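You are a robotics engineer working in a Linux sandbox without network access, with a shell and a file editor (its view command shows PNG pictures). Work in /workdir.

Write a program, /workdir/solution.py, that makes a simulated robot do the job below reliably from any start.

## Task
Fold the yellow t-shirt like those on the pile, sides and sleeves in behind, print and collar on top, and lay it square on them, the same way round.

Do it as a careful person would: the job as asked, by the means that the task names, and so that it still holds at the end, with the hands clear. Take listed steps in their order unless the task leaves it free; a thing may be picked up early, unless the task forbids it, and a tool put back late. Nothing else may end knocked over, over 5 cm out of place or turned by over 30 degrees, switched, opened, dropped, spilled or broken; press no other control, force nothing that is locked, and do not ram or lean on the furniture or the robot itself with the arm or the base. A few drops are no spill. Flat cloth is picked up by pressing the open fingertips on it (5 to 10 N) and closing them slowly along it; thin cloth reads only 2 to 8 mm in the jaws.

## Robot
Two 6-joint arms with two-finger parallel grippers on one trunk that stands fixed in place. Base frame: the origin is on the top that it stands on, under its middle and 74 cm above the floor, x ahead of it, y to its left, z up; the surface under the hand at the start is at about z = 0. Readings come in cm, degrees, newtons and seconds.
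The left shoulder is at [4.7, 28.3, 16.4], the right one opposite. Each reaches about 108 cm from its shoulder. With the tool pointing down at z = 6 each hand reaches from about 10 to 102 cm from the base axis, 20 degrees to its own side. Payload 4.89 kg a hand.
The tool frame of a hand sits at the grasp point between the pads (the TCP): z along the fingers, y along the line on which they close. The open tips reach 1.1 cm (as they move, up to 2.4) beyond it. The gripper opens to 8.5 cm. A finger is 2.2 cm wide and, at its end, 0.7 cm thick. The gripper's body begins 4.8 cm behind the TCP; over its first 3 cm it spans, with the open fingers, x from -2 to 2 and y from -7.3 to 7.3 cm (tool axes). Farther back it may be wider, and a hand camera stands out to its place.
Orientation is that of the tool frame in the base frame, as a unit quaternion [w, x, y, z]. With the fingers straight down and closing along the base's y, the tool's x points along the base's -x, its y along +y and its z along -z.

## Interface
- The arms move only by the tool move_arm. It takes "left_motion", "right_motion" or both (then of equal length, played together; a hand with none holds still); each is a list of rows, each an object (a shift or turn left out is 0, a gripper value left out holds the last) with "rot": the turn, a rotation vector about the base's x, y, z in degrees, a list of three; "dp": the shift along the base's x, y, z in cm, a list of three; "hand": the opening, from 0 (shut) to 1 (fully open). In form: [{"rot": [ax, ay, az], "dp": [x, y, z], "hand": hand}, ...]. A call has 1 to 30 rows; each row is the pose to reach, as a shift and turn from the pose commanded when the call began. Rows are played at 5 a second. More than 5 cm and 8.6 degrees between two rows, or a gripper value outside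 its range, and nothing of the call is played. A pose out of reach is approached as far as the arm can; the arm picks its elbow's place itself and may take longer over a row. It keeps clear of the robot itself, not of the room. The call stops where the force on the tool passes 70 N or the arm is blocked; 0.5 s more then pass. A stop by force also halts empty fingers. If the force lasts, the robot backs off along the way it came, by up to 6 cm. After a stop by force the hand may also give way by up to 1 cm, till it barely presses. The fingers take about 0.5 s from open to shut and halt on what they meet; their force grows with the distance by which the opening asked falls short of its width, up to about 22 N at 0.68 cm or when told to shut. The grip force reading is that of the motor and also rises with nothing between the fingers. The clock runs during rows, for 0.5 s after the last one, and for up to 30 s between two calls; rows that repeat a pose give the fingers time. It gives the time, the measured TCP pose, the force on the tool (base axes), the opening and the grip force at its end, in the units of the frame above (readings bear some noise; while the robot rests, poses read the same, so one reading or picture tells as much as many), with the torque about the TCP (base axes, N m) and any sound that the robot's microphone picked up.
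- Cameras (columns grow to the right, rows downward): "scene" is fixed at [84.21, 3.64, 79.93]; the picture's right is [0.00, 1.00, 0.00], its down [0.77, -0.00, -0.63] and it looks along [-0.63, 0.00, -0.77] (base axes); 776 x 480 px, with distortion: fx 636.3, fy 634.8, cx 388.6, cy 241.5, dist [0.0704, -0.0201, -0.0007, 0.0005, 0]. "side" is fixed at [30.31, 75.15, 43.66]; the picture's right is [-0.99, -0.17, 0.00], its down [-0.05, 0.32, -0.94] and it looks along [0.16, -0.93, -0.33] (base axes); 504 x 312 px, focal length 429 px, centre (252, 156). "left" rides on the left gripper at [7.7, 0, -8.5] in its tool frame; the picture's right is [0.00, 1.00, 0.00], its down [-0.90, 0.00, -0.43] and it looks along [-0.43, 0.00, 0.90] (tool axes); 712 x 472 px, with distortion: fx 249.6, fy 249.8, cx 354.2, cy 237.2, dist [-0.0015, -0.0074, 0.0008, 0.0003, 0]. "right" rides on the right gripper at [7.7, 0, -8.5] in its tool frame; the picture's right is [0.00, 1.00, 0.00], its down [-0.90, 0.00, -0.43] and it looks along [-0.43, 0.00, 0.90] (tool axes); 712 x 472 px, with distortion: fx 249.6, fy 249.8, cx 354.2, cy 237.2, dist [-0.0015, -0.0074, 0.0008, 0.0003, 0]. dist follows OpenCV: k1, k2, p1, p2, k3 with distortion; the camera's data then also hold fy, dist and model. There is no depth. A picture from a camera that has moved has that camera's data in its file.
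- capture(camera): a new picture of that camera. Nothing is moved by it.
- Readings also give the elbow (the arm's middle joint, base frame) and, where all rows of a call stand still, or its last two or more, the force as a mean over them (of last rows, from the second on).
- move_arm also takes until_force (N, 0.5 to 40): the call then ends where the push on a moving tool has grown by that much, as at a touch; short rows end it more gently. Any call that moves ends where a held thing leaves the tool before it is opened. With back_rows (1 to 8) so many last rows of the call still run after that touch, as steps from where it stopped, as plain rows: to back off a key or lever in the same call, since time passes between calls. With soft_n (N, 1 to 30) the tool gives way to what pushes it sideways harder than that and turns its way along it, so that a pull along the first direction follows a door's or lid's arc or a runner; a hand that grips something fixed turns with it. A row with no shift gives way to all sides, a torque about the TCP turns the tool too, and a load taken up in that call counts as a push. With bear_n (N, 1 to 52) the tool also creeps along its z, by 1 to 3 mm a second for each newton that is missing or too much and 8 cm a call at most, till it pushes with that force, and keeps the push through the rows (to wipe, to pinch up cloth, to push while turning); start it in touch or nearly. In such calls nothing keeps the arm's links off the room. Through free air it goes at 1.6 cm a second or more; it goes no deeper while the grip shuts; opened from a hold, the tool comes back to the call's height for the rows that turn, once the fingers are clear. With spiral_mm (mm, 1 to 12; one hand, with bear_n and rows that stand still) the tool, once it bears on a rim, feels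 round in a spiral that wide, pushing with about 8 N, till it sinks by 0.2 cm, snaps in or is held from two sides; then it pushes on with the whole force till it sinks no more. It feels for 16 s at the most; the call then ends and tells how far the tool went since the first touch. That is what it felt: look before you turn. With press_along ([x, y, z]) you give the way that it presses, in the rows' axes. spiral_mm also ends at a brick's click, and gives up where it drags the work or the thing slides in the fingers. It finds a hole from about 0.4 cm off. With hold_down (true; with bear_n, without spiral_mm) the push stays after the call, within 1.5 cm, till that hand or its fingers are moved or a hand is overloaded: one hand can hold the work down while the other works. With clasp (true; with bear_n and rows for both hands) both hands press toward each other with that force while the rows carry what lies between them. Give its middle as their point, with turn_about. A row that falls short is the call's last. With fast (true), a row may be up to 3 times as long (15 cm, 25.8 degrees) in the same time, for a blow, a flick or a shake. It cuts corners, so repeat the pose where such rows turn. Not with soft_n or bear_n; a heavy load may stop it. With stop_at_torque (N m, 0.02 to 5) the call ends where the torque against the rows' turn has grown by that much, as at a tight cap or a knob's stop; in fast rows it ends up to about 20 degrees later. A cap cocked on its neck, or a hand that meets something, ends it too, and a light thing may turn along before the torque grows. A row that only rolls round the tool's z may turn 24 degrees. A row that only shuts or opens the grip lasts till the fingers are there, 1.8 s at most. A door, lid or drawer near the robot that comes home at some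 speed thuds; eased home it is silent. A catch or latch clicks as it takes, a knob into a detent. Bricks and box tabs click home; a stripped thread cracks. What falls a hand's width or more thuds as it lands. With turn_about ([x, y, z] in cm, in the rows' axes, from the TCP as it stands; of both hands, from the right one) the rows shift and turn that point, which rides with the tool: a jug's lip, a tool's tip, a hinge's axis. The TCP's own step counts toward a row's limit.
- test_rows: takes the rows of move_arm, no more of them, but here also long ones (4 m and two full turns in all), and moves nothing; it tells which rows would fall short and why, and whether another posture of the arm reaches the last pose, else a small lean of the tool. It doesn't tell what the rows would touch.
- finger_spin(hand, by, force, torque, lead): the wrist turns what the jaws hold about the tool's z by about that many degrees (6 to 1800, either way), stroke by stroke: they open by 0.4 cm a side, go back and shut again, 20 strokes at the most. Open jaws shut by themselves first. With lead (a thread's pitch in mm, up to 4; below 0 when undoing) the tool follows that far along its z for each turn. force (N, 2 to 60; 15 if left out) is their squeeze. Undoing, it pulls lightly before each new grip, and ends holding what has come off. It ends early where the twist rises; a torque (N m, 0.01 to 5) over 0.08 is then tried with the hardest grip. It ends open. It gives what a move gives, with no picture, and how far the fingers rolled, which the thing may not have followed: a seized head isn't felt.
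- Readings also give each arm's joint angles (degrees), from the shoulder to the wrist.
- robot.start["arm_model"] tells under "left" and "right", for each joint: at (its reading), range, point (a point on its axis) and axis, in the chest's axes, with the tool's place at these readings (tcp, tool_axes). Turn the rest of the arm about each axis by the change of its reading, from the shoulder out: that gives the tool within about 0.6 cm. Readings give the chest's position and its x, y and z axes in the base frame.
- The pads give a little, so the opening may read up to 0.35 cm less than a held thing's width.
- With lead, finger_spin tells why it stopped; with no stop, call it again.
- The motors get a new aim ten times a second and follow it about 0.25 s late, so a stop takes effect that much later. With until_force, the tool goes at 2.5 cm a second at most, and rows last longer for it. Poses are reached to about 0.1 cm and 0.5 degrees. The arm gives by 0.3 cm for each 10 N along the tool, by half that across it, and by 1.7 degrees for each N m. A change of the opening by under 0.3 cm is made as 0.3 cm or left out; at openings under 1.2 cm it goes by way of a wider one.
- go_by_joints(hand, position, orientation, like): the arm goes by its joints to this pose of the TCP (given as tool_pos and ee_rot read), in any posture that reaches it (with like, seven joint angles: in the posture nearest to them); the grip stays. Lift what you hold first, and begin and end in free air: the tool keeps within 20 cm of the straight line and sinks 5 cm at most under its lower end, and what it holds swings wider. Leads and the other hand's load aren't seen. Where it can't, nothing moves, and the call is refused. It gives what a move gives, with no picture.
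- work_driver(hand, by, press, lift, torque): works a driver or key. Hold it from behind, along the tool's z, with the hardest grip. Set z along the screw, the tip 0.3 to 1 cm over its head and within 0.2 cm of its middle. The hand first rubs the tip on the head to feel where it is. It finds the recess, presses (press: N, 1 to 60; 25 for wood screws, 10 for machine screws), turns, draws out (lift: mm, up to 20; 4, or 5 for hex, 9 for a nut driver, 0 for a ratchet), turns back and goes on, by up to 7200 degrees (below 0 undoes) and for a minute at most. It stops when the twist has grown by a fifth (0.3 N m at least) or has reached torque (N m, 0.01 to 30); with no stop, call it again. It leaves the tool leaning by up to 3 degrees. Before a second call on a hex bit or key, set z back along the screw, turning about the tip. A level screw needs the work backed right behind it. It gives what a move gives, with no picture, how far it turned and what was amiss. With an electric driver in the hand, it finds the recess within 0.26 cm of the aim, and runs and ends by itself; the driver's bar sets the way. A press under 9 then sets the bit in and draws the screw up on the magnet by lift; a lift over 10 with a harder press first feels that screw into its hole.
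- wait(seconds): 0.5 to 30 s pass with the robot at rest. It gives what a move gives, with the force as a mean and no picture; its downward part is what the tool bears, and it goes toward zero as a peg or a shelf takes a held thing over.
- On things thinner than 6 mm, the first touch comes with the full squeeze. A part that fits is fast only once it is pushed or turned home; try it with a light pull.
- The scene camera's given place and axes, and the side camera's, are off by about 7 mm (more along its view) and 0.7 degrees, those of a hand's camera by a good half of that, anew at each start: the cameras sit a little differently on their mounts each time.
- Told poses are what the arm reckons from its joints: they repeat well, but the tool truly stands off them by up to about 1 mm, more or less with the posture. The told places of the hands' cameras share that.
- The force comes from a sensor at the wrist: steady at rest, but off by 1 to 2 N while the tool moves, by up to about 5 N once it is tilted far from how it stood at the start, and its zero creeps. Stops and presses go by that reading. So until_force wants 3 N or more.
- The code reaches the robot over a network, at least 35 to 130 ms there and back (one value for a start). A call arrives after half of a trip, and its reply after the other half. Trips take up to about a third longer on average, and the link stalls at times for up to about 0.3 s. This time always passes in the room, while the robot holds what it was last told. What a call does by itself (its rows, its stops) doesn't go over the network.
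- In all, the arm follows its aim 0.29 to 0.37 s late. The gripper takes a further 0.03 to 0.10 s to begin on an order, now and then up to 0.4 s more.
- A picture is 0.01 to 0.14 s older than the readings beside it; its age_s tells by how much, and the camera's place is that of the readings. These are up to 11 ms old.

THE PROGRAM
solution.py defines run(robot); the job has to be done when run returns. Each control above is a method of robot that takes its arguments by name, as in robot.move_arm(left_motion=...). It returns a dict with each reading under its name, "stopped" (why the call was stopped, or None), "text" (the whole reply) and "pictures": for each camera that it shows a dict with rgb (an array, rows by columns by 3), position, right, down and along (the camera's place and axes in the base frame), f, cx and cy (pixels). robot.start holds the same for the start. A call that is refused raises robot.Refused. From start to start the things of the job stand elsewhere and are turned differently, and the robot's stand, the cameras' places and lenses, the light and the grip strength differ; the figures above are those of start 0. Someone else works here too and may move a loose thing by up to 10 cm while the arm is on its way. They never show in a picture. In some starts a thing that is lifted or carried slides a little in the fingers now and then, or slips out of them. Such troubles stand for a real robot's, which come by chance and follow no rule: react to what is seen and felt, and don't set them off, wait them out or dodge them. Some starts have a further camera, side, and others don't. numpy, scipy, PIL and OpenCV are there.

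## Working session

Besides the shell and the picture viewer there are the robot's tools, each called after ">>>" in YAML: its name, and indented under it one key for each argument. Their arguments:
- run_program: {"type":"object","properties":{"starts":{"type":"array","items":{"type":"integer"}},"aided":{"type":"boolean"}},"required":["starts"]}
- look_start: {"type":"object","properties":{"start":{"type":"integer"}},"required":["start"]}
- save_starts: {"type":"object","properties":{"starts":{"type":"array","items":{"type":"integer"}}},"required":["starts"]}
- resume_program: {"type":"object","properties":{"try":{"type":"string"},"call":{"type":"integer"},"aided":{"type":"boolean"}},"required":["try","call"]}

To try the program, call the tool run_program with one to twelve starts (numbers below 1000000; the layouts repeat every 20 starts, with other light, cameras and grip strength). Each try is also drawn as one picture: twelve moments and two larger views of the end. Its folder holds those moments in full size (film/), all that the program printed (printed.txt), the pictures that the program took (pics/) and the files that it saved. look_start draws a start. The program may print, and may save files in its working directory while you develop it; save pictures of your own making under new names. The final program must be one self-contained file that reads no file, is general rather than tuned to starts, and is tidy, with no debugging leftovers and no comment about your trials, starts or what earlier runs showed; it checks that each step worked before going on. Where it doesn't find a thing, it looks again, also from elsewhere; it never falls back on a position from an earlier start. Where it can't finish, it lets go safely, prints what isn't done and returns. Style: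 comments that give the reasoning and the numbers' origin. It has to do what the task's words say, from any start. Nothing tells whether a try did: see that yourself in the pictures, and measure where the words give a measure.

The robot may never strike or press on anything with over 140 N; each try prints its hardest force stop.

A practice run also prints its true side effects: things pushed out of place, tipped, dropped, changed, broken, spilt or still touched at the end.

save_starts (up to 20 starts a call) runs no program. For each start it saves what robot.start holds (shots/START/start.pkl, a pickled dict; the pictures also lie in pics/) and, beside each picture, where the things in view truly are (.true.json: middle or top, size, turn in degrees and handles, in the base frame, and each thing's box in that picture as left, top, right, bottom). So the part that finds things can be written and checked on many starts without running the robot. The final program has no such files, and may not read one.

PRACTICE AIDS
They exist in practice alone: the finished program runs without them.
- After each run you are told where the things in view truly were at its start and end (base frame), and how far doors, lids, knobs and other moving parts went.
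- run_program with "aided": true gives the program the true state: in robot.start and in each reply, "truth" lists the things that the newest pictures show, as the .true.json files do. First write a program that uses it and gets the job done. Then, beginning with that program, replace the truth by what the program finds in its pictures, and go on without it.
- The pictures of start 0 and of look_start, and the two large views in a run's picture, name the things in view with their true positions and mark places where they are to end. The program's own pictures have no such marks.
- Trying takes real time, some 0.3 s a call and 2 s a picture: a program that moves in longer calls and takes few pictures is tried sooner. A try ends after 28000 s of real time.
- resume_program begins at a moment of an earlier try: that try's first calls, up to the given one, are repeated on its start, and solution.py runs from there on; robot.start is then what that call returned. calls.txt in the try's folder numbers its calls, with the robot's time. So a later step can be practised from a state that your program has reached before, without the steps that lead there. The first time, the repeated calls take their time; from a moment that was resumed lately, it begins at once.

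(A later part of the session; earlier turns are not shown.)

```bash
cd /workdir; cat dev/see.py
```

```text
# ---------------------------------------------------------------- reading the pictures

def pixels(picture, points):
    """Column and row of points in a picture; far outside it for those it can't show."""
    d = points - np.array(picture['position'])
    depth = np.maximum(d @ np.array(picture['along']), 1e-6)
    x, y = d @ np.array(picture['right']) / depth, d @ np.array(picture['down']) / depth
    r2 = x * x + y * y
    seen = r2 < 3.2      # beyond the picture's corners the lens formula folds back
    r2 = np.where(seen, r2, 0)
    k1, k2, p1, p2, k3 = picture.get('dist', [0] * 5)
    grow = 1 + k1 * r2 + k2 * r2 ** 2 + k3 * r2 ** 3
    column = picture['f'] * (x * grow + 2 * p1 * x * y + p2 * (r2 + 2 * x * x)) + picture['cx']
    row = picture.get('fy', picture['f']) * (y * grow + p1 * (r2 + 2 * y * y) + 2 * p2 * x * y) + picture['cy']
    return np.where(seen, column, -99).astype('f4'), np.where(seen, row, -99).astype('f4')


class TopView:
    """A picture laid onto a level plane, as a grid of yellow cloth and of teal table.

    Colours are taken as shares of the brightness, so that shadows don't count. What is
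    neither (an arm, the print, anything outside the picture) counts for nothing. By
    default the grid covers all that the hands reach.
    """

    def __init__(self, picture, z=0.3, centre=(30, 0), reach=80, cell=0.8):
        self.cell, self.z, self.eye = cell, z, np.array(picture['position'])
        steps = np.arange(-reach, reach, cell)
        self.xy = np.dstack(np.meshgrid(centre[0] + steps, centre[1] + steps, indexing='ij'))
        places = pixels(picture, np.dstack([self.xy, np.full(self.xy.shape[:2], z)]))
        rgb = cv2.remap(cv2.GaussianBlur(picture['rgb'], (0, 0), 0.8), *places, cv2.INTER_LINEAR).astype('f4')
        self.lit = rgb.sum(2) > 110
        r, g, b = (rgb / (rgb.sum(2, keepdims=True) + 1)).transpose(2, 0, 1)
        # In glare the yellow burns out to white, while the table still lacks red.
        burnt = rgb[..., :2].min(2) > 240
        self.cloth = self.lit & (r - b > 0.09) & (g - b > 0.11) & (abs(g - r + 0.07) < 0.12) | burnt
        # g + b - 2r is 0.18 or more on the table (less in glare), 0.11 at most on the grey-green wall.
        least = np.interp(rgb[..., 1], [190, 245], [0.145, 0.05])
        self.table = self.lit & ~burnt & (g + b - 2 * r > least) & (b - r > least / 5) & (b - g < 0.06)
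        # b - g is -0.14 or less on plain yellow, and near or over 0 on the flowers.
        self.printed = self.lit & ~burnt & (b - g > -0.08)
        self.vote = self.cloth.astype('f4') - self.table

    def sample(self, grid, xy):
        return ndimage.map_coordinates(grid, ((xy - self.xy[0, 0]) / self.cell).T, order=1)

    def erase(self, cloth, margin):
        """Leaves out another piece of cloth, which is seen at its own height."""
        eye = self.eye[:2]
        seen = eye + (cloth.frame(*cloth.rim[0].T) - eye) * (self.eye[2] - self.z) / (self.eye[2] - cloth.top)
        shape = np.zeros(self.cloth.shape, 'u1')
        cv2.fillPoly(shape, [np.int32((seen - self.xy[0, 0])[:, ::-1] / self.cell + 0.5)], 1)
        if shape.any():
            self.cloth &= ndimage.distance_transform_edt(shape == 0) * self.cell > margin

    def patches(self):
        """The patches of cloth of a hand's size or more, with their prints filled in."""
        solid = ndimage.binary_fill_holes(ndimage.binary_closing(self.cloth, iterations=2))
        labels, count = ndimage.label(ndimage.binary_opening(solid, iterations=2))
        areas = np.bincount(labels.ravel()) * self.cell ** 2
        return [labels == k for k in range(1, count + 1) if areas[k] > 60]

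    def on_table(self, patch):
        """The share of a patch's rim that is seen to border on the table."""
        ring = ndimage.binary_dilation(patch, iterations=5) & ~ndimage.binary_dilation(patch, iterations=3)
        return self.table[ring].sum() / max(ring.sum(), 1)


def rim_of(corners):
    """Points 1 cm apart round a polygon that runs anticlockwise, and their outward directions."""
    points = np.vstack([np.linspace(a, b, int(np.linalg.norm(b - a)) or 1, endpoint=False)
                        for a, b in zip(corners, np.roll(corners, -1, 0))])
    along = np.roll(points, -1, 0) - np.roll(points, 1, 0)
    return np.array([points, along[:, ::-1] * [1, -1] / np.linalg.norm(along, axis=1)[:, None]])


# The left half of the flat shirt's outline (u from its middle, v): hem, armpit, the
# sleeve's two corners, shoulder, collar. Measured in the hand pictures.
HEM, BODY = -20., 15.05
HALF_SHIRT = np.array([[HEM, BODY], [3.4, 15.1], [1.6, 18.8], [10.3, 24.0], [16.2, 12.7], [19.5, 5.0], [18.5, 2.0]])
SHIRT = np.vstack([HALF_SHIRT * [1, -1], HALF_SHIRT[::-1]])


class Shirt:
    """The spread shirt, as it is or with its left side folded in along v = fold."""

    length, top = -2 * HEM, 0.3

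    def __init__(self, frame, fold=None):
        self.frame, self.sides = frame, (fold or BODY, BODY)
        self.rim = self.cut_edges = rim_of(SHIRT)
        if fold:
            # Where the fold really lies varies, so only the other edges tell the shirt's place.
            self.cut_edges = self.rim[:, self.rim[0, :, 1] < fold - 2]
            over = self.rim[0, :, 1] > fold
            self.rim[0, over, 1], self.rim[1, over] = fold + 0.3, (0, 1)


def contrast(view, votes, frame, rim, width):
    """At each point of a rim: 1 with cloth inside and table outside, 0 where it isn't seen."""
    points, outward = rim
    inside, outside = (view.sample(votes, frame(*(points + s * width * outward).T)) for s in (-1, 1))
    return (inside - outside) / 2


def fit_rim(views, frame, rim, blurs, stretch=0.):
    """Shifts and turns a rim till it lies on the cloth's edge, from coarse to fine.

    Gives its frame and its scale, which is free to change only with some stretch.
    """
    scale = 1.
    for blur in blurs:
        votes = [cv2.GaussianBlur(view.vote, (0, 0), blur / view.cell) for view in views]

        def placed(x):
            return frame.moved(x[0], x[1], 3 * x[2]), scale + stretch * x[3]

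        def misfit(x):
            at, size = placed(x)
            return -sum(contrast(view, v, at, (size * rim[0], rim[1]), blur).sum() for view, v in zip(views, votes))

        frame, scale = placed(minimize(misfit, np.zeros(4), method='Nelder-Mead', options={
            'initial_simplex': blur * np.eye(5, 4, -1), 'xatol': 0.02, 'fatol': 0.02}).x)
    return frame, scale


def agreement(views, frame, rim, slack):
    """The shares of a rim that the views confirm, and that they deny."""
    points, outward = rim
    confirmed = np.any([contrast(view, view.vote, frame, rim, slack) > 0.9 for view in views], axis=0)
    denied = np.any([(view.sample(view.vote, frame(*(points - slack * outward).T)) < -0.9)
                     | (view.sample(view.vote, frame(*(points + slack * outward).T)) > 0.9)
                     for view in views], axis=0)
    return confirmed.mean(), (denied & ~confirmed).mean()


def search_shirt(views):
    """The place and turn at which the flat shirt's shape covers most cloth and least table."""
    votes = np.clip(sum(view.vote for view in views), -1, 1)
    cell = views[0].cell
    half = int(32 / cell)
    best = (-np.inf, None)
    for yaw in range(-180, 180, 6):
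        shape = np.zeros((2 * half + 1, 2 * half + 1), 'f4')
        cv2.fillPoly(shape, [np.int32(Frame((0, 0), yaw)(*SHIRT.T)[:, ::-1] / cell + half + 0.5)], 1)
        score = cv2.filter2D(votes, -1, shape, borderType=cv2.BORDER_CONSTANT)
        at = np.unravel_index(score.argmax(), score.shape)
        if score[at] > best[0]:
            best = (score[at], Frame(views[0].xy[at], yaw))
    return best[1]


def find_wall(views):
    """The wall stands at the table's far edge: the line ahead with table before it and none behind."""
    table = np.any([ndimage.binary_opening(view.table, iterations=2) for view in views], axis=0)
    if not table.any():
        raise Trouble("the table isn't in sight")
    labels, _ = ndimage.label(table | np.any([view.cloth for view in views], axis=0))
    table &= labels == np.bincount(labels[table]).argmax()
    other = np.any([view.lit & ~view.table & ~view.cloth for view in views], axis=0) & ~table
    edge = views[0].xy[table & ndimage.binary_dilation(other, iterations=2)]
    best = (0, None)
    for angle in range(-60, 61):
        distance = np.percentile(views[0].xy[table] @ unit(angle), 99.8)
        support = np.sum(abs(edge @ unit(angle) - distance + 0.5) < 1.5) / distance ** 2
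        if distance > 30 and support > best[0]:
            best = (support, (unit(angle), distance))
    return best[1]


class Box:
    """The rectangle of folded cloth: a strip, a bundle or the pile. Its frame lies in its middle."""

    def __init__(self, view, patch, yaw):
        # Four times the direction of an edge is the same for all four sides.
        soft = cv2.GaussianBlur(patch.astype('f4'), (0, 0), 0.8 / view.cell)
        slope = np.gradient(soft, axis=0) + 1j * np.gradient(soft, axis=1)
        turn = np.degrees(np.angle(np.sum(slope ** 4 * np.exp(-4j * np.radians(yaw))))) / 4
        frame = Frame(view.xy[patch].mean(0), yaw + turn)
        points = frame.local(view.xy[patch])
        low, high = np.zeros(2), np.zeros(2)
        for axis in (0, 1):
            # Each side lies at the median of the ends of the middle slices.
            cuts = np.linspace(*np.percentile(points[:, 1 - axis], [12, 88]), 12)
            slices = [points[abs(points[:, 1 - axis] - cut) < 0.4, axis] for cut in cuts]
            low[axis], high[axis] = np.median([(s.min(), s.max()) for s in slices if len(s)], axis=0)
        self.frame, self.top = frame.moved(*(low + high) / 2), view.z
        self.length, self.width = high - low
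        beyond = np.maximum(low - points, points - high).max(1)
        self.stray = np.sort(beyond)[-int(0.5 / view.cell ** 2)]      # the outermost half cm2 is noise
        self.fill = np.sum(beyond <= 0) * view.cell ** 2 / (self.length * self.width)
        self.in_sight = view.on_table(patch)
        flowers = view.xy[ndimage.binary_opening(view.printed & ndimage.binary_erosion(patch, iterations=5),
                                                 iterations=2)]
        self.face_up = len(flowers) * view.cell ** 2 > 5      # they cover 11 to 20 cm2
        if self.face_up:
            self.face_collar(flowers)

    def face_collar(self, flowers):
        """Turns the frame to the collar: the row of flowers runs across, below the middle."""
        def fit(turn):
            u, v = self.frame.moved(turn=turn).local(flowers).T
            return v.std() - u.std() - u.mean()

        turn = max((0, 90, 180, -90), key=fit)
        self.frame = Frame(self.frame.origin, wrap(self.frame.yaw + turn))
        if turn % 180:
            self.length, self.width = self.width, self.length

    @property
    def sides(self):
        return self.width / 2, self.width / 2

    @property
    def rim(self):
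        return rim_of(np.array([[1, 1], [-1, 1], [-1, -1], [1, -1]]) * [self.length / 2, self.width / 2])

    def distance(self, points):
        """How far points in space are from the box."""
        beyond = np.concatenate([abs(self.frame.local(points)) - [self.length / 2, self.width / 2],
                                 points[..., 2:] - self.top], -1)
        return np.linalg.norm(np.maximum(beyond, 0), axis=-1)


# ---------------------------------------------------------------- looking

# What folded cloth looks like: the height of its edge, its least and greatest length,
# and whether the print shows. The lengths leave 3 cm or more round the usual ones.
Form = namedtuple('Form', 'name top shortest longest face_up')
STRIP = Form('strip', 0.7, 34, 42, False)
BUNDLE = Form('folded shirt', 1.5, 16, 24, False)
TURNED = Form('turned shirt', 2., 14.5, 23, True)
PILE = Form('pile', 4.1, 14, 26, True)
LAYER = 2.       # the thickness of a folded shirt; the pile shows two of them


class Eyes:
    """Finds the cloth, mostly with the right hand's camera, and remembers where the table is free."""

    def __init__(self, arms):
        self.arms, self.error = arms, np.zeros(3)
        self.pictures, self.free = [], False
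        for camera in ('scene',) + HANDS:
            self.keep(arms.robot.start['pictures'][camera])

    def keep(self, picture):
        self.pictures.append(picture)
        self.overview = TopView(picture)
        self.free = self.free | self.overview.table | self.overview.cloth
        self.clearance = ndimage.distance_transform_edt(ndimage.binary_closing(self.free)) * self.overview.cell
        return picture

    def floor_room(self, xy):
        """How far these places are from the pile, the table's edges and what else stands on it."""
        return min(self.overview.sample(self.clearance, xy).min(),
                   self.arms.pile.distance(np.c_[xy, np.zeros(len(xy))]).min())

    def pictures_from(self, *cameras):
        # The arm follows its aim late, and a picture is older than the readings beside it.
        self.arms.reading = self.arms.robot.wait(seconds=0.5)
        pictures = [dict(self.arms.robot.capture(camera=camera)['pictures'][camera]) for camera in cameras]
        for camera, picture in zip(cameras, pictures):
            if camera == 'right':
                picture['position'] = picture['position'] - self.level_axes(picture) @ self.error
        return pictures

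    @staticmethod
    def level_axes(picture):
        return Rotation.from_euler('z', heading(picture['right']), degrees=True).as_matrix()

    def look_down(self, centre, yaw, height, back=0):
        """A picture from this high over a place, or this far back from it, or as near as there is room."""
        def view_poses():
            for away, turn in itertools.product((back, back + 10, back + 20), (0, 30, -30, 60, -60, 90, -90, 135, -135, 180)):
                # The camera sits 7.7 beside and 10.9 behind the tips; they stay at the picture's lower edge.
                way, lean = unit(yaw + turn), np.degrees(np.arctan2(away, height)) - 8
                right = pose(centre + (7.7 * cosd(lean) + 10.9 * sind(lean) - away) * way,
                             height - 10.9 * cosd(lean) + 7.7 * sind(lean), yaw + turn, lean * way, JAWS)
                yield from ({'left': left, 'right': right} for left in ASIDE)

        goals, _ = roomiest(view_poses(), lambda poses, _: self.arms.room(poses))
        if goals is None:
            raise Trouble('there is no room to look')
        self.arms.travel(goals)
        return self.keep(self.pictures_from('right')[0])

    def look_outs(self):
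        """The pictures at hand first, and then new ones from over the table, place by place."""
        yield list(self.pictures)
        for centre in ((35, 0), (32, -36), (30, 30), (-5, -15), (5, -60)):
            try:
                yield [self.look_down(np.array(centre), 0, 46.), *self.pictures_from('scene')]
            except Trouble:
                continue

    def find_shirt(self):
        rim = rim_of(SHIRT)
        for pictures in self.look_outs():
            views = [TopView(picture) for picture in pictures]
            frame, _ = fit_rim(views, search_shirt(views), rim, (2.5, 1.))
            confirmed, denied = agreement(views, frame, rim, 2.)
            if confirmed > 0.35 and denied < 0.15:
                return frame
        raise Trouble('no spread shirt is in sight')

    def see_shirt(self, frame, fold=None, turn=0):
        """The shirt that is expected here. Glare and the arms hide other parts from another place."""
        for more, back in ((0, 0), (40, 12), (-40, 12)):
            picture = self.look_down(frame.origin, frame.yaw + turn + more, 46., back)
            views = [TopView(picture, Shirt.top, frame.origin, 42, 0.25)]
            frame, _ = fit_rim(views, frame, Shirt(frame, fold).cut_edges, (5., 2.5, 1., 0.3))
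            shirt = Shirt(frame, fold)
            confirmed, denied = agreement(views, frame, shirt.rim, 1.5)
            if confirmed > 0.6 and denied < 0.15:
                return shirt
        raise Trouble("the shirt doesn't lie as it should")

    def calibrate(self, frame):
        """Measures how far the right camera is off its told place, by two looks at the flat shirt.

        Its sideways error turns with the hand, and its error in height changes the shirt's size.
        """
        origins, axes, heights = [], [], []
        for turn in (-90, 90):
            frame = self.see_shirt(frame, turn=turn).frame
            view = TopView(self.pictures[-1], Shirt.top, frame.origin, 42, 0.25)
            frame, scale = fit_rim([view], frame, rim_of(SHIRT), (0.6, 0.3), 0.04)
            scale /= 1.012      # from the right height, the cloth's edge reads this far outside the outline
            origins.append(view.eye[:2] + (frame.origin - view.eye[:2]) / scale)
            axes.append(self.level_axes(self.pictures[-1])[:2, :2])
            heights.append(view.eye[2] * (1 - 1 / scale))
        change = axes[0] - axes[1]      # the 0.05 leaves the error at 0 where the looks hardly differ
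        sideways = np.linalg.solve(change.T @ change + 0.05 * np.eye(2), change.T @ (origins[0] - origins[1]))
        self.error = np.clip(np.r_[sideways, np.mean(heights)], -1.3, 1.3)
        return frame

    def see_box(self, frame, form, other=None):
        """The folded cloth that is expected here, by the clearest of up to three looks."""
        boxes = []
        for more, back in ((0, 0), (40, 12), (-40, 12), (0, 0)):
            picture = self.look_down(frame.origin, wrap(2 * frame.yaw) / 2 + more, max(36., form.longest + 4), back)
            view = TopView(picture, form.top, frame.origin, 34, 0.2)
            if other:
                view.erase(other, 1.)
            patches = view.patches()
            if not patches:
                continue
            box = Box(view, min(patches, key=lambda p: np.linalg.norm(view.xy[p].mean(0) - frame.origin)), frame.yaw)
            if (form.shortest < box.length < form.longest and 13 < box.width < 23 and box.face_up == form.face_up
                    and box.fill > 0.8 and box.in_sight > 0.5):
                # Seen from the side, its thickness would add to its outline.
                if box.fill > 0.92 and box.in_sight > 0.75 and np.linalg.norm(box.frame.origin - frame.origin) < 5:
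                    return box
                boxes.append(box)
                frame = box.frame
        if not boxes:
            raise Trouble(f"the {form.name} doesn't look as it should")
        return max(boxes, key=lambda box: box.fill + box.in_sight)

    def find_pile(self, shirt):
        for pictures in self.look_outs():
            places = []
            for picture in pictures:
                view = TopView(picture, PILE.top, cell=0.5)
                view.erase(shirt, 3.)
                places += [(view.on_table(patch), view.xy[patch].mean(0)) for patch in view.patches()]
            for in_sight, place in sorted(places, key=lambda found: -found[0])[:2]:
                try:
                    if in_sight > 0.3:
                        return self.see_box(Frame(place, 0), PILE, shirt)
                except Trouble:
                    continue
        raise Trouble('no pile is in sight')

    def moved_away(self, cloth):
        """Whether the hands' cameras show bare table where the cloth should lie."""
        points, outward = cloth.rim
        inside = cloth.frame(*(points - 2 * outward).T)
        views = [TopView(picture, 0., cloth.frame.origin, 32, 0.4) for picture in self.pictures_from(*HANDS)]
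        return np.mean(np.min([view.sample(view.vote, inside) for view in views], axis=0) < -0.9) > 0.12
```

```bash
cd /workdir; cat dev/job.py
```

```text
# ---------------------------------------------------------------- plans for the hands

def bite(edge, inward, yaw, inset, tilt=0.):
    """The open and the shut pose of a pinch at an edge.

    The inner finger stays where it lands, and the outer one scoops the edge up to it from
    0.8 cm outside. A tilt keeps the inner finger above a thick bundle. Open tips fall short
    of shut ones, by 1.3 cm at the full opening.
    """
    opening = min(8.4, (inset + 0.8) / cosd(tilt))
    short = 1.3 * (opening / JAWS) ** 3
    wide = pose(edge + inward * (opening / 2 * cosd(tilt) - 0.8 + short * sind(tilt)),
                (opening / 2 + 0.7) * sind(tilt) - short * cosd(tilt), yaw, inward * tilt, opening)
    shut = pose(edge + inward * ((opening - 0.25) * cosd(tilt) - 0.8), 0.95 * sind(tilt), yaw, inward * tilt)
    return wide, shut


def withdrawal(p, back, upright):
    """Opens a leaning hand about its lower finger, and swings that out from under the cloth.

    A finger that got into a sleeve or the hem sheds it only when the hand turns upright.
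    """
    across = unit(p[YAW] + 90)
    tilt, out = abs(p[LEAN] @ across), -np.sign(p[LEAN] @ across) * across
    opened = altered(p, rise=0.45 * 2.9 * sind(tilt), opening=2.9)
    shift = out * back * sind(tilt + 20)
    clear = altered(opened, shift, back * cosd(tilt + 20), lean=p[LEAN] + 2.2 * shift)      # the wrist stays put
    raised = altered(clear, out, 2., lean=clear[LEAN] + (-across * (clear[LEAN] @ across) if upright else 2.2 * out))
    return np.array([p + (opened - p) / 3, p + (opened - p) * 2 / 3, opened, opened, (opened + clear) / 2, clear,
                     raised, raised, altered(raised, z=max(HOVER, raised[Z] + 3))])


class Plan:
    """A pinch for each hand, the legs of the way that follows it, and the letting go.

    thickness is the least that the jaws read with all layers in them, step the length of a row.
    """

    def __init__(self, bites, legs, thickness=0.15, step=4., back=4., upright=True):
        self.bites, self.legs = bites, legs
        self.thickness, self.step, self.back, self.upright = thickness, step, back, upright

    def ways(self):
        return {hand: np.vstack([self.bites[hand], *(leg[hand] for leg in self.legs),
                                 withdrawal(self.legs[-1][hand][-1], self.back, self.upright)[-4:]]) for hand in HANDS}

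    def room(self, arms):
        return arms.room({hand: np.vstack([way[:1], way[1:-4:3], way[-5:]]) for hand, way in self.ways().items()})

    def finish(self, arms):
        """Works out what was left open while places were compared."""


def side_plan(shirt, side, fold):
    """One hand takes the sleeve's end and the other the hem's corner over the fold line.

    The arcs are flatter than the cloth is long, so that they don't pull on the body. The hands
    end leaning the way they came, which lays the pinched edges flat, and away from each other.
    """
    sleeve, hem = HANDS if side > 0 else HANDS[::-1]
    slant = 31       # of the sleeve, whose end has its middle near (7.8, 22.5)
    bites = {sleeve: bite(shirt(7.8, side * 22.5), -unit(shirt.yaw + side * (90 + slant)), shirt.yaw + side * slant, 2.9),
             hem: bite(shirt(HEM + 2.5, side * BODY), -side * shirt.v, shirt.yaw, 2.7)}
    way = {}
    for hand, loop, arch in ((sleeve, 1.8, 0.5), (hem, 1.0, 0.9)):      # loop is the cloth that the bend takes
        u, v = shirt.local(bites[hand][1]) * [1, side]
        radius = v - fold - loop / 2
        way[hand] = []
        for t in np.linspace(0, 1, 15)[1:]:
            yaw = shirt.yaw + (hand == sleeve) * side * slant * (1 - 2 * t)
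            lean = t * (40 * side * unit(yaw + 90) - (hand == sleeve) * 15 * shirt.u)
            way[hand].append(pose(shirt(u, side * (v - radius * (1 - cosd(180 * t)))),
                                  0.2 + arch * (radius + 1) * sind(180 * t) + 1.3 * t, yaw, lean))
    return Plan(bites, [way])


SPREAD = 7.      # hands side by side pinch this far from the middle: near the corners, yet 3 cm apart


def half_plan(strip, length):
    """Both hands take the hem to just short of the shoulders, so that it won't show from the front."""
    hem = strip.moved(-length / 2)
    bites = {hand: bite(hem(0, SIDE[hand] * SPREAD), hem.u, hem.yaw - SIDE[hand] * 90, 3.) for hand in HANDS}
    way = {}
    for hand, (_, shut) in bites.items():
        u, v = hem.local(shut)
        radius = (32.2 - u) / 2      # 38 cm, less the 3 in the fingers and what the thick bend takes
        way[hand] = [pose(hem(u + radius * (1 - cosd(180 * t)), v), 0.2 + 0.8 * radius * sind(180 * t) + 2 * t,
                          shut[YAW], -30 * t * hem.u) for t in np.linspace(0, 1, 23)[1:]]
    return Plan(bites, [way])


def flip_plan(bundle, length):
    """Lifts the bundle by its shoulders till it hangs, and lays it down the other way.

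    The pinch is deep enough to take in the hem as well, so that no layer can fall out.
    """
    inset = 6.5
    fold = bundle.moved(length / 2, turn=180)      # where the folded edge will lie
    bites = {hand: bite(fold(-0.6, SIDE[hand] * SPREAD), fold.u, fold.yaw - SIDE[hand] * 90, inset, 25) for hand in HANDS}
    hang = length + 0.6 - 0.75 * inset
    lift, across, lay = {}, {}, {}
    for hand, (_, shut) in bites.items():
        lift[hand] = [pose(shut[:2] + 0.6 * hang * (1 - cosd(a)) * fold.u, shut[Z] + (hang + 3 - shut[Z]) * sind(a),
                           shut[YAW], shut[LEAN] * (1 - a / 90)) for a in np.linspace(0, 90, 11)[1:]]
        # Touching down 2 cm early and dragging that far draws the lower end straight.
        lay[hand] = [pose(fold((hang + 2) * sind(a) - 2, SIDE[hand] * SPREAD), 1.2 + (hang - 1.7) * cosd(a),
                          shut[YAW], -40 * a / 90 * fold.u) for a in np.linspace(0, 90, 17)]
        across[hand] = [altered(lay[hand][0], z=hang + 3)]
    return Plan(bites, [lift, across, lay], thickness=0.4, step=3., back=4.5)


# How a hand holds an edge of the bundle: its lean inward, its roll along that edge, and
# its twist (with 180 the camera is on the other side). About 40 degrees inward keeps the
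# edge flattest; the others are for piles that leave no room for that.
Hold = namedtuple('Hold', 'inward roll twist')
HOLDS = [Hold(*values) for values in itertools.product((50, 40, 30, 20, 10), range(-40, 41, 8), (0, 180))]
# The holds of both hands. With no turn they are at the bundle's sides, else at its ends.
Grip = namedtuple('Grip', 'turn left right')
BITE = 4.        # how far in the bundle is pinched for carrying


def awkwardness(hold):
    return (40 - hold.inward) ** 2 + hold.roll ** 2 + hold.twist / 10


def holding(frame, turn, span, z, hand, hold):
    """The pose of one hand on a bundle. A hold a little toward the collar keeps that end from sagging."""
    frame = frame.moved(0 if turn else 1.2, turn=turn)
    return rolled(pose(frame(0, SIDE[hand] * (span / 2 - BITE + 0.2)), z, frame.yaw + hold.twist,
                       -SIDE[hand] * hold.inward * frame.v), hold.roll)


def laying(pile, frame, turn, span, hand, hold):
    """Over the pile and down on it. The hands part by 0.9 cm each, which draws the bundle smooth."""
    return [holding(frame, turn, span, pile.top + 7, hand, hold),
            holding(frame, turn, span + 1.8, pile.top + 1.2, hand, hold)]


class CarryPlan(Plan):
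    """Both hands take the bundle by opposite edges, and carry it level onto the pile.

    On the way, the bundle's state is its x, y, z and yaw, and the two leans of each hand.
    """

    def __init__(self, frame, bundle, pile, grip):
        self.grip, self.span = grip, bundle.length if grip.turn else bundle.width
        goal = frame.toward(pile.frame, 1)
        self.ends = [np.r_[frame.origin, pile.top + 7, frame.yaw, 40, grip.left.roll, 40, grip.right.roll],
                     np.r_[goal.origin, pile.top + 7, goal.yaw, grip.left[:2], grip.right[:2]]]
        edges = frame.moved(0 if grip.turn else 1.2, turn=grip.turn)
        holds = dict(zip(HANDS, grip[1:]))
        # The hands pinch with the roll that they need at the pile: rolling later would skew the bundle.
        bites = {hand: [rolled(p, hold.roll) for p in bite(edges(0, SIDE[hand] * self.span / 2), -SIDE[hand] * edges.v,
                                                           edges.yaw + hold.twist, BITE, 35)]
                 for hand, hold in holds.items()}
        lay = {hand: laying(pile, goal, grip.turn, self.span, hand, hold)[1:] for hand, hold in holds.items()}
        super().__init__(bites, [self.poses(self.ends[:1]), self.along(self.ends), lay],
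                         thickness=0.3, step=2.5, upright=False)

    def poses(self, states):
        return {hand: np.array([holding(Frame(s, s[3]), self.grip.turn, self.span, s[2], hand, Hold(*s[k:k + 2], hold.twist))
                                for s in states]) for hand, hold, k in zip(HANDS, self.grip[1:], (4, 6))}

    def along(self, stops):
        return self.poses(np.vstack([np.linspace(a, b, 2 + int(max(np.linalg.norm((b - a)[:3]) / 4.5, abs(b - a)[3:].max() / 7)))[1:]
                                     for a, b in zip(stops, stops[1:])]))

    def room(self, arms):
        """At the pinch only, since the grip suits the pile and many ways lead there; but all turn the wrists."""
        ways = self.ways()
        return min(arms.room({hand: way[:3] for hand, way in ways.items()}),
                   *(arms.arm[hand].spin_room(arms.arm[hand].posture(way)[4]) for hand, way in ways.items()))

    def finish(self, arms):
        def nearby(state):
            state = state + arms.dice.normal(0, [8, 8, 3, 15, 8, 12, 8, 12]) * arms.dice.random()
            state[Z], state[4:] = np.clip(state[Z], self.ends[0][Z], 25), np.clip(state[4:], [10, -40] * 2, [55, 40] * 2)
            return state

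        # The bundle keeps 7 cm from the robot, or as far as the pile does.
        ends = self.poses(self.ends)
        load = 7 + min(0, arms.room(ends, 7) - min(arms.room(ends), ENOUGH))
        self.legs[1] = self.along(find_way(*self.ends, nearby, lambda *leg: arms.room(self.along(leg), load), arms.dice))


def drag_ways(cloth, goal, mirror):
    """Two open hands press on opposite corners of the body, which keeps all of it flat."""
    frames = [cloth.frame.toward(goal, share) for share in np.linspace(0, 1, 9)]
    z = -1. if min(cloth.sides) == BODY else -0.5      # fully open tips end 1.3 higher
    return {hand: np.array([pose(f(10 * SIDE[hand] * mirror - 1, SIDE[hand] * (side - 5.5)), z, f.yaw - 45 * mirror, opening=JAWS)
                            for f in frames]) for hand, side in zip(HANDS, cloth.sides)}


def spin_ways(bundle, goal, turn, base, aside):
    """The open right hand presses on a bundle's middle, and turns as far to either side of straight ahead."""
    yaw = heading(bundle.origin - base[:2]) - turn / 2
    return {'left': np.tile(aside, (9, 1)),
            'right': np.linspace(pose(bundle.origin, -0.4, yaw, opening=JAWS), pose(goal.origin, -0.4, yaw + turn, opening=JAWS), 9)}


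# ---------------------------------------------------------------- touching the cloth

class Hands:
    """Presses on the cloth, slides it, pinches it and takes it along a plan."""

    def __init__(self, arms, eyes):
        self.arms, self.eyes = arms, eyes

    def nearest(self, ways):
        return int(np.argmin(sum(np.linalg.norm((np.atleast_2d(way) - self.arms.now(hand))[:, :3], axis=1)
                                 for hand, way in ways.items())))

    def go(self, ways, step=4., **options):
        """A move with nothing to keep hold of: cloth that parts from the fingers is no reason to end it."""
        for _ in range(4):
            try:
                return self.arms.move(ways, step, **options)
            except Slip:
                ways = {hand: np.atleast_2d(way)[self.nearest(ways):] for hand, way in ways.items()}
        raise Trouble('the hands are caught in the cloth')

    def press(self, poses, force):
        """Brings the open fingertips down till they bear on the cloth. Gives the options that keep that up."""
        arms = self.arms
        self.go({hand: altered(p, rise=0.7) for hand, p in poses.items()}, 2.)
        # The force reads up to a few newtons in free air, most of all with the hand tilted.
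        idle = {hand: arms.push(hand) for hand in poses}
        bearing = {'bear_n': force + float(np.clip(max(idle.values()), 0, 3)), 'press_along': [0, 0, -1]}
        if any(p[LEAN].any() for p in poses.values()):
            # A leaning finger curls at about 4 N, so here the depth is set, and not the force.
            self.go({hand: [altered(p, rise=-0.55)] * 2 for hand, p in poses.items()})
            return bearing
        for _ in range(4):
            self.go({hand: [p] * 4 for hand, p in poses.items()}, **bearing)
            if min(arms.push(hand) - idle[hand] for hand in poses) > 3:
                return bearing
            poses = {hand: altered(p, z=arms.now(hand)[Z] - 0.1) for hand, p in poses.items()}
        raise Trouble("the fingers don't get down to the cloth")

    def slide(self, cloth, ways):
        """The fingers hold cloth better than the table does, so it goes along with them."""
        self.arms.travel({hand: altered(way[0], z=max(way[0, Z], 5)) for hand, way in ways.items()})
        if self.eyes.moved_away(cloth):
            return False
        ways = {hand: way for hand, way in ways.items() if way[0, Z] < HOVER}
        bearing = self.press({hand: way[0] for hand, way in ways.items()}, 6 if len(ways) == 2 else 8)
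        for part in (slice(1, 5), slice(5, None)):
            self.go({hand: [altered(p, z=self.arms.now(hand)[Z]) for p in way[part]] for hand, way in ways.items()}, 2., **bearing)
        self.go({hand: altered(self.arms.now(hand), z=HOVER) for hand in ways})
        return True

    def pinch(self, plan):
        """Tells whether both hands have the cloth."""
        bearing = self.press({hand: wide for hand, (wide, _) in plan.bites.items()}, 7)
        shares = np.minimum(np.arange(1, 11) / 8, 1)[:, None]      # slowly, and two more rows for the jaws' lag
        self.go({hand: altered(wide, z=self.arms.now(hand)[Z]) + shares * (shut - wide)
                 for hand, (wide, shut) in plan.bites.items()}, **bearing)
        return min(self.arms.width(hand) for hand in HANDS) >= plan.thickness

    def let_go(self, plan):
        self.go({hand: withdrawal(self.arms.now(hand), plan.back, plan.upright) for hand in HANDS}, 2.5)

    def put_back(self, plan, gone):
        """Retraces the legs gone so far, draws out what the pinch has gathered, and lets go."""
        self.go({hand: [p for leg in gone for p in leg[hand]][::-1]
                 + [altered(shut, rise=1), altered(shut, unit(heading(wide - shut)), 0.6)]
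                 for hand, (wide, shut) in plan.bites.items()}, plan.step)
        self.let_go(plan)

    def handle(self, plan, target=None):
        """Plays a plan from over its pinch. Tells whether the cloth got to its end; if not, it is put back.

        target is what it is to be laid on, which has to be in its place before the last leg.
        """
        gone = []
        if not self.pinch(plan):
            self.put_back(plan, gone)
            return False
        for leg in plan.legs:
            last = leg is plan.legs[-1]
            if last and target and self.eyes.moved_away(target):
                self.put_back(plan, gone)
                return False
            try:
                self.arms.move(leg, plan.step)
            except Trouble as trouble:
                k = self.nearest(leg)
                if not (last and isinstance(trouble, Slip) and k >= 0.6 * (len(leg['left']) - 1)):
                    self.put_back(plan, gone + [{hand: leg[hand][:k] for hand in HANDS}])
                    return False
                self.go({hand: leg[hand][k:] for hand in HANDS}, plan.step)      # this late it falls into place
            gone.append(leg)
        self.let_go(plan)
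        return True

    def retreat(self):
        """Opens the hands where they are, and lifts them clear."""
        for hand in HANDS:
            opened = altered(self.arms.now(hand), opening=max(3., self.arms.asked[hand]))
            try:
                self.go({hand: [opened] * 3 + [altered(opened, z=max(opened[Z], 18))]})
            except (Trouble, self.arms.robot.Refused) as trouble:
                print(f"The {hand} hand couldn't be lifted clear: {trouble}")


# ---------------------------------------------------------------- the job

FRONT = np.array([40., 0.])      # where both hands have the most room
# Places for the cloth's middle that both hands may reach, and turns to try there.
PLACES = [Frame((x, y), turn) for x in range(21, 61, 3) for y in range(-21, 40, 3) for turn in range(-80, 81, 8)]


class Job:
    def __init__(self, robot):
        self.arms = Arms(robot)
        self.eyes = Eyes(self.arms)
        self.hands = Hands(self.arms, self.eyes)
        self.to_do = ['folding the left side in', 'folding the right side in', 'folding it in half',
                      'turning it over', 'laying it on the pile']

    def slides(self, cloth, goal):
        """The ways to slide the cloth to a goal."""
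        if cloth.length > BUNDLE.longest:
            return (drag_ways(cloth, goal, mirror) for mirror in (1, -1))
        short = wrap(goal.yaw - cloth.frame.yaw)
        turns = [short, short - 360 * np.sign(short)][:1 + (abs(short) > 90)]
        return (spin_ways(cloth.frame, goal, turn, self.arms.arm['right'].base, aside) for turn in turns for aside in ASIDE)

    def place_for(self, cloth, plans, yaw, enough):
        """The nearest place with room for all these plans, to which the cloth can be slid; and the ways there."""
        frame, rim = cloth.frame, cloth.rim[0, ::2].T
        squeezed = min(self.eyes.floor_room(frame(*rim)) - 0.5, 1.5)      # it may start close to something

        def slide_to(goal):
            return roomiest(self.slides(cloth, goal), lambda ways, _: self.arms.room(ways), 1.)

        def rooms(goal):
            yield self.eyes.floor_room(goal(*rim)) - SAFETY
            for plan in plans:
                yield plan(goal).room(self.arms)
            # Pressed down as it is, the cloth goes exactly with the hands: a slide needs no room to spare.
            if min(self.eyes.floor_room(frame.toward(goal, t)(*rim)) for t in np.linspace(0, 1, 9)) < squeezed \
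                    or slide_to(goal)[1] < 0.3:
                yield -np.inf

        def room(goal, most):
            least = np.inf
            for least in itertools.accumulate(rooms(goal), min):
                if least <= most:
                    break
            return least

        places = sorted(PLACES, key=lambda place: np.hypot(np.linalg.norm(place.origin - frame.origin), place.yaw / 4))
        goal, most = roomiest((place.moved(turn=frame.yaw if yaw is None else yaw) for place in places), room, enough)
        return (goal, slide_to(goal)[0]) if most > 0.3 else None

    def step(self, frame, look, plans_for, yaw=None, target=None):
        """Looks at the cloth, makes room if need be and plays the next plan, till that has worked.

        plans_for gives the next plan and those that follow it, each as a function of the cloth's
        frame. One place for all of them saves sliding. The cloth is given back as it lay before.
        """
        need, slid = 0.2, False
        for _ in range(7):
            cloth = look(frame)
            frame, plans = cloth.frame, plans_for(cloth, need)[:1 if slid else None]
            rooms = [plan(frame).room(self.arms) for plan in plans]
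            if min(rooms) < need:
                place = self.place_for(cloth, plans, yaw, max(ENOUGH, need + 1))
                if not place and rooms[0] < need:
                    place = len(plans) > 1 and self.place_for(cloth, plans[:1], yaw, max(ENOUGH, need + 1))
                    if not place:
                        raise Trouble('there is no room for the arms')
                if place:
                    if self.hands.slide(cloth, place[1]):
                        frame, slid = place[0], True
                    continue
            plan = plans[0](frame)
            plan.finish(self.arms)
            self.arms.travel({hand: altered(wide, rise=5) for hand, (wide, _) in plan.bites.items()})
            if not self.arms.allowed(plan.ways()):
                need = max(need, self.arms.room(plan.ways())) + 0.5
            elif not self.eyes.moved_away(cloth) and self.hands.handle(plan, target and target()):
                self.to_do.pop(0)
                return cloth
        raise Trouble("the hands don't get a hold of the cloth")

    def grip(self, bundle, need):
        """The least awkward grip that leaves room to lay a bundle on the pile."""
        arms, pile = self.arms, self.arms.pile

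        def ending(turn, hand, hold):
            over, laid = laying(pile, pile.frame, turn, bundle.length if turn else bundle.width, hand, hold)
            return np.vstack([over, laid, withdrawal(laid, 4., False)[-4:]])

        def usable(turn, hand, hold):
            # The wrist turns on the way from in front of the robot, where the bundle is picked up.
            way = ending(turn, hand, hold)
            spin = arms.arm[hand].posture(np.linspace(altered(way[0], FRONT - pile.frame.origin), way[0], 9))[4]
            return min(arms.room({hand: way}), arms.arm[hand].spin_room(spin)) > need

        def grips():
            for turn in (0, -90, 90):
                ways = {(hand, hold): ending(turn, hand, hold) for hand in HANDS for hold in HOLDS}
                holds = [[hold for hold in HOLDS if usable(turn, hand, hold)] for hand in HANDS]
                for left, right in sorted(itertools.product(*holds), key=lambda pair: sum(map(awkwardness, pair))):
                    yield Grip(turn, left, right), {'left': ways['left', left], 'right': ways['right', right]}

        best, most = roomiest(grips(), lambda option, _: arms.room(option[1]), need + 0.2)
        if most < 0:
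            raise Trouble('there is no room for both hands at the pile')
        return best[0]

    def fold(self, frame):
        """Gives the frame where the bundle should lie."""
        eyes, pile = self.eyes, self.arms.pile
        fold = pile.width / 2 + 0.35      # the pile's rounded sides read that much narrower than they are
        plans = [lambda at: side_plan(at, 1, fold), lambda at: side_plan(at, -1, fold),
                 lambda at: half_plan(at, Shirt.length)]
        shirt = self.step(frame, eyes.see_shirt, lambda *_: plans)
        shirt = self.step(shirt.frame, lambda at: eyes.see_shirt(at, fold), lambda *_: plans[1:])
        strip = self.step(shirt.frame, lambda at: eyes.see_box(at, STRIP, pile),
                          lambda strip, _: [lambda at: half_plan(at, strip.length)])
        return strip.frame.moved(strip.length / 4)

    def turn_over(self, frame):
        """The bundle is spun first, so that it ends the same way round as the pile."""
        pile = self.arms.pile

        def plans_for(bundle, _):
            grip = self.grip(bundle, 0.)
            return [lambda at: flip_plan(at, bundle.length), lambda at: CarryPlan(at.moved(turn=180), bundle, pile, grip)]

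        bundle = self.step(frame, lambda at: self.eyes.see_box(at, BUNDLE, pile), plans_for, yaw=pile.frame.yaw + 180)
        return bundle.frame.moved(turn=180)

    def lay_on_pile(self, frame):
        arms = self.arms

        def look(at):
            arms.pile = self.eyes.see_box(arms.pile.frame, PILE)
            return self.eyes.see_box(at, TURNED, arms.pile)

        def plans_for(bundle, need):
            grip = self.grip(bundle, need)
            return [lambda at: CarryPlan(at, bundle, arms.pile, grip)]

        self.step(frame, look, plans_for, target=lambda: arms.pile)

    def faults(self):
        """What is amiss with the shirt on the pile, by the task's measures."""
        pile = self.arms.pile
        top = self.eyes.see_box(pile.frame, PILE._replace(name='shirt on the pile', top=pile.top + LAYER))
        growth = np.array([top.length - pile.length, top.width - pile.width])
        checks = {"it doesn't lie square on the pile": abs(wrap(top.frame.yaw - pile.frame.yaw)) > 10
                  or np.max(abs(pile.frame.local(top.frame.origin)) + abs(growth) / 2) > 2.5,
                  "it isn't the size of those on the pile": abs(growth).max() > 2.5,
                  'a part of it sticks out': top.stray > 1.5}
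        return [fault for fault, found in checks.items() if found]

    def do(self):
        self.arms.wall = find_wall([TopView(self.arms.robot.start['pictures'][hand], 0.) for hand in HANDS])
        frame = self.eyes.calibrate(self.eyes.find_shirt())
        self.arms.pile = self.eyes.find_pile(Shirt(frame))
        self.lay_on_pile(self.turn_over(self.fold(frame)))
        return self.faults()


def run(robot):
    job = Job(robot)
    try:
        faults = job.do()
        print('The shirt lies folded on the pile' + (', but ' + ' and '.join(faults) if faults else '') + '.')
    except (Trouble, robot.Refused) as trouble:
        job.hands.retreat()
        print(f'Stopped: {trouble}. Not done: {", ".join(job.to_do) or "a neat fold"}.')
```

```bash
cd /workdir; cat dev/dv.py; cat dev/mk.sh; cat dev/fin.py; cat dev/vis.py; cat dev/h5.py; cat dev/fk.sh; ls runs/030_start14; ls runs/030_start14/pics | head -80
```

```text
# ---------------------------------------------------------------- DEV
import builtins, time, traceback, sys
np.set_printoptions(precision=2, suppress=True, linewidth=200, legacy='1.25')
_log = open('log.txt', 'w')
def log(*a): builtins.print(*[round(float(x), 2) if isinstance(x, (float, np.floating)) else x for x in a], file=_log, flush=True)
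def print(*a): builtins.print(*a); log('PRINT', *a)
def hook(owner, name, after):
    f = getattr(owner, name) if owner else globals()[name]
    def g(*a, **k):
        try: r = f(*a, **k)
        except Trouble as t:
            if name == 'move': after(a, None)
            log('   TROUBLE in', name, t); raise
        after(a, r); return r
    setattr(owner, name, g) if owner else globals().__setitem__(name, g)
def _move(a, r):
    s = a[0]; l = s.reading; n = sys._getframe(2).f_code.co_name; n = sys._getframe(3).f_code.co_name if n == 'go' else n
    log(f"[{l['time_s']:.1f}] {n}", *[f"| {h[0]} {s.now(h)[:4].round(1)} F{np.array(l[h+'_ft_force'])} w{l[h+'_grip_width']}" for h in HANDS], *[(k, v) for k, v in l.items() if 'out of reach' in k])
    if n == 'handle' and PEEK and 'plan' in sys._getframe(2).f_locals and sys._getframe(2).f_locals['plan'].thickness > 0.3: s.robot.capture(camera='right')
PEEK = True
TRUTH = []
def tell(tag, F, *values):
    log('   SEE', tag, F.origin, F.yaw, *values)
    for o in TRUTH:
        f = lambda c: np.r_[F.local(c), c[2]].round(1)
        if np.linalg.norm(F.local(o['centre'])) > 15: continue
        if o['name'] == 'yellow t-shirt': log('      true own', *[f(c) for c in o['own_corners']], 'neck', f(o['neck']), 'c', f(o['centre']), 'top', o['top_z'])
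        elif 'shirt' in o['name'] and o['centre'][2] > 2: log('      true pile', f(o['centre']), wrap(o['yaw'] + 90 - F.yaw))
hook(Arms, 'move', _move)
hook(Eyes, 'see_shirt', lambda a, r: tell('shirt', r.frame))
hook(Eyes, 'see_box', lambda a, r: tell(a[2].name.replace(' ', '_'), r.frame, r.length, r.width, r.stray, r.fill, r.in_sight))
hook(Box, '__init__', lambda a, r: (a[0].fill < 0.92 or a[0].in_sight < 0.75) and log('   unclear box', a[0].frame.origin, a[0].length, a[0].width, a[0].fill, a[0].in_sight, a[0].face_up))
hook(None, 'agreement', lambda a, r: log('   agreement', *r))
hook(Eyes, 'calibrate', lambda a, r: log('   error', a[0].error))
hook(Job, 'place_for', lambda a, r: log('   PLACE', len(a[2]), r and (r[0].origin, r[0].yaw)))
hook(Job, 'grip', lambda a, r: log('   grip', r.turn, tuple(r.left), tuple(r.right)))
hook(Arms, 'allowed', lambda a, r: log('   allowed' if r else '   VETO', a[0].room(a[1])))
hook(Hands, 'pinch', lambda a, r: r or log('   POOR PINCH'))
hook(Hands, 'put_back', lambda a, r: log('   PUT BACK'))
_mean = np.mean
def _moved(a, r):
    if r: log('   MOVED')
hook(Eyes, 'moved_away', _moved)
class Spy:
    def __init__(s, r): s.r = r; s.start = r.start; s.Refused = r.Refused
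    def __getattr__(s, n):
        def f(**k):
            x = getattr(s.r, n)(**k)
            if n == 'capture' and k['camera'] == 'right' and x.get('truth'): TRUTH[:] = x['truth']
            if n == 'test_rows' and 'fall short' in x['text']: log('   ', x['text'][:400])
            return x
        return f
_run = run
def run(robot):
    t0 = time.time()
    try:
        globals().get('setup', lambda r: 0)(robot); _run(Spy(robot))
    except Exception: log(traceback.format_exc()[-1200:])
    log('real', time.time() - t0, 'cpu', time.process_time())
cd /workdir; cat dev/core.py dev/see.py dev/job.py dev/dv.py $@ > solution.py; python3 -c "import ast;ast.parse(open('solution.py').read())"
import sys,glob,re; sys.path.insert(0,'dev')
from vis import *
# usage: fin.py run [which right picture from the end]: top views in the pile's frame
run=sys.argv[1]; idx=int(sys.argv[2]) if len(sys.argv)>2 else -2; z=float(sys.argv[3]) if len(sys.argv)>3 else 6; ims=[]
for d in sorted(glob.glob(f'runs/{run}_*'),key=lambda s:int(s.split('start')[-1])):
    m=re.findall(r'SEE pile \[\s*(\S+)\s+(\S+?)\s*\] (\S+)',open(d+'/log.txt').read())
    if not m: continue
    x,y,yaw=map(float,m[-1]); f=sorted(glob.glob(f'{d}/pics/*_right.png'))[idx]
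    im=ortho(load(f),[x,y],yaw,(-14,14),(-14,14),z=z,res=11,grid=False); cv2.putText(im,d.split('start')[-1],(5,22),0,0.7,(255,255,255),2); ims.append(im)
while len(ims)%4: ims.append(np.zeros_like(ims[0]))
save('pics/m.png',np.vstack([np.hstack(ims[i:i+4]) for i in range(0,len(ims),4)]))
import numpy as np, cv2, json
def load(f):
    c=json.load(open(f[:-4]+'.json')); c['rgb']=cv2.imread(f)[:,:,::-1].copy(); return c
def project(c,P):
    d=np.asarray(P,float)-np.array(c['position']); z=d@np.array(c['along']); x=d@np.array(c['right'])/z; y=d@np.array(c['down'])/z
    k1,k2,p1,p2,k3=c.get('dist',[0]*5); r2=x*x+y*y; s=1+k1*r2+k2*r2*r2+k3*r2**3
    xd=x*s+2*p1*x*y+p2*(r2+2*x*x); yd=y*s+p1*(r2+2*y*y)+2*p2*x*y
    bad=(z<=0)|(r2>3.2)
    return np.where(bad,-1e4,c['f']*xd+c['cx']), np.where(bad,-1e4,c.get('fy',c['f'])*yd+c['cy'])
def ortho(c,o,yaw,ur,vr,z=0.3,res=15,grid=True):
    # picture: u up, v to the left (as seen from above)
    u=np.array([np.cos(np.radians(yaw)),np.sin(np.radians(yaw))]); v=np.array([-u[1],u[0]])
    U,V=np.meshgrid(np.arange(ur[1],ur[0],-1/res),np.arange(vr[1],vr[0],-1/res),indexing='ij')
    P=np.dstack([o[0]+U*u[0]+V*v[0],o[1]+U*u[1]+V*v[1],np.full_like(U,z)])
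    x,y=project(c,P); im=cv2.remap(c['rgb'],x.astype('f4'),y.astype('f4'),cv2.INTER_CUBIC)
    if grid:
        ov=im.copy()
        for a in range(int(np.ceil(ur[0]/5))*5,int(ur[1])+1,5):
            r=int((ur[1]-a)*res); cv2.line(ov,(0,r),(im.shape[1],r),(255,255,255),1); cv2.putText(im,str(a),(0,r-2),0,0.4,(255,255,255),1);cv2.putText(ov,str(a),(0,r-2),0,0.4,(255,255,255),1)
        for a in range(int(np.ceil(vr[0]/5))*5,int(vr[1])+1,5):
            r=int((vr[1]-a)*res); cv2.line(ov,(r,0),(r,im.shape[0]),(255,255,255),1); cv2.putText(im,str(a),(r+2,12),0,0.4,(255,255,255),1);cv2.putText(ov,str(a),(r+2,12),0,0.4,(255,255,255),1)
        im=cv2.addWeighted(im,0.7,ov,0.3,0)
    return im
def save(f,im): cv2.imwrite(f,np.ascontiguousarray(im[:,:,::-1]))
import sys
for f in ('core','see','job'): exec(open(f'dev/{f}.py').read())
sys.path.insert(0,'dev'); from vis import load
import glob
d='runs/030_start14'; fl=sorted(glob.glob(d+'/pics/*_left.png'))[-1]; k=int(fl.split('/')[-1][:3]); fr=f'{d}/pics/{k+1:03d}_right.png'
F=Frame((25.5,-45.5),-26.3); b=Box.__new__(Box); b.frame,b.length,b.width,b.top=F,18,16.3,4.1
ims=[]
for f in (fl,fr):
    p=load(f); v=TopView(p,0.,F.origin,32,0.4); pts,out=b.rim; ins=F(*(pts-2*out).T); s=v.sample(v.vote,ins); c,r=pixels(p,np.c_[ins,0*ins[:,0]])
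    im=p['rgb'].copy()
    for x,y,t in zip(c,r,s): cv2.circle(im,(int(x),int(y)),2,(255,0,0) if t<-0.9 else (255,255,255),-1)
    print(np.mean(s<-0.9),[tuple(p['rgb'][int(y),int(x)]) for x,y,t in zip(c,r,s) if t<-0.9][:6]); ims.append(im)
cv2.imwrite('pics/m.png',np.hstack(ims)[...,::-1])
cd /workdir; export OMP_NUM_THREADS=1 OPENBLAS_NUM_THREADS=1; (python3 dev/fake.py 0 1 2 3 4 5 7 8 9 10 > /tmp/a.txt 2>&1 &  python3 dev/fake.py 6 11 12 13 14 15 16 17 18 19 > /tmp/b.txt 2>&1; wait); cat /tmp/a.txt /tmp/b.txt
calls.txt
film
film.png
log.txt
pics
printed.txt
solution.py
000_left.json
000_left.png
000_right.json
000_right.png
000_scene.json
000_scene.png
000_side.json
000_side.png
004_right.json
004_right.png
008_right.json
008_right.png
012_right.json
012_right.png
016_right.json
016_right.png
020_left.json
020_left.png
021_right.json
021_right.png
032_right.json
032_right.png
037_left.json
037_left.png
038_right.json
038_right.png
048_right.json
048_right.png
053_left.json
053_left.png
054_right.json
054_right.png
064_right.json
064_right.png
069_left.json
069_left.png
070_right.json
070_right.png
080_right.json
080_right.png
084_left.json
084_left.png
085_right.json
085_right.png
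096_right.json
096_right.png
101_left.json
101_left.png
102_right.json
102_right.png
108_right.json
108_right.png
110_right.json
110_right.png
112_right.json
112_right.png
117_right.json
117_right.png
121_right.json
121_right.png
125_left.json
125_left.png
126_right.json
126_right.png
135_left.json
135_left.png
136_right.json
136_right.png
142_right.json
142_right.png
145_right.json
145_right.png
150_left.json
150_left.png
151_right.json
151_right.png
159_left.json
159_left.png
160_right.json
160_right.png
```

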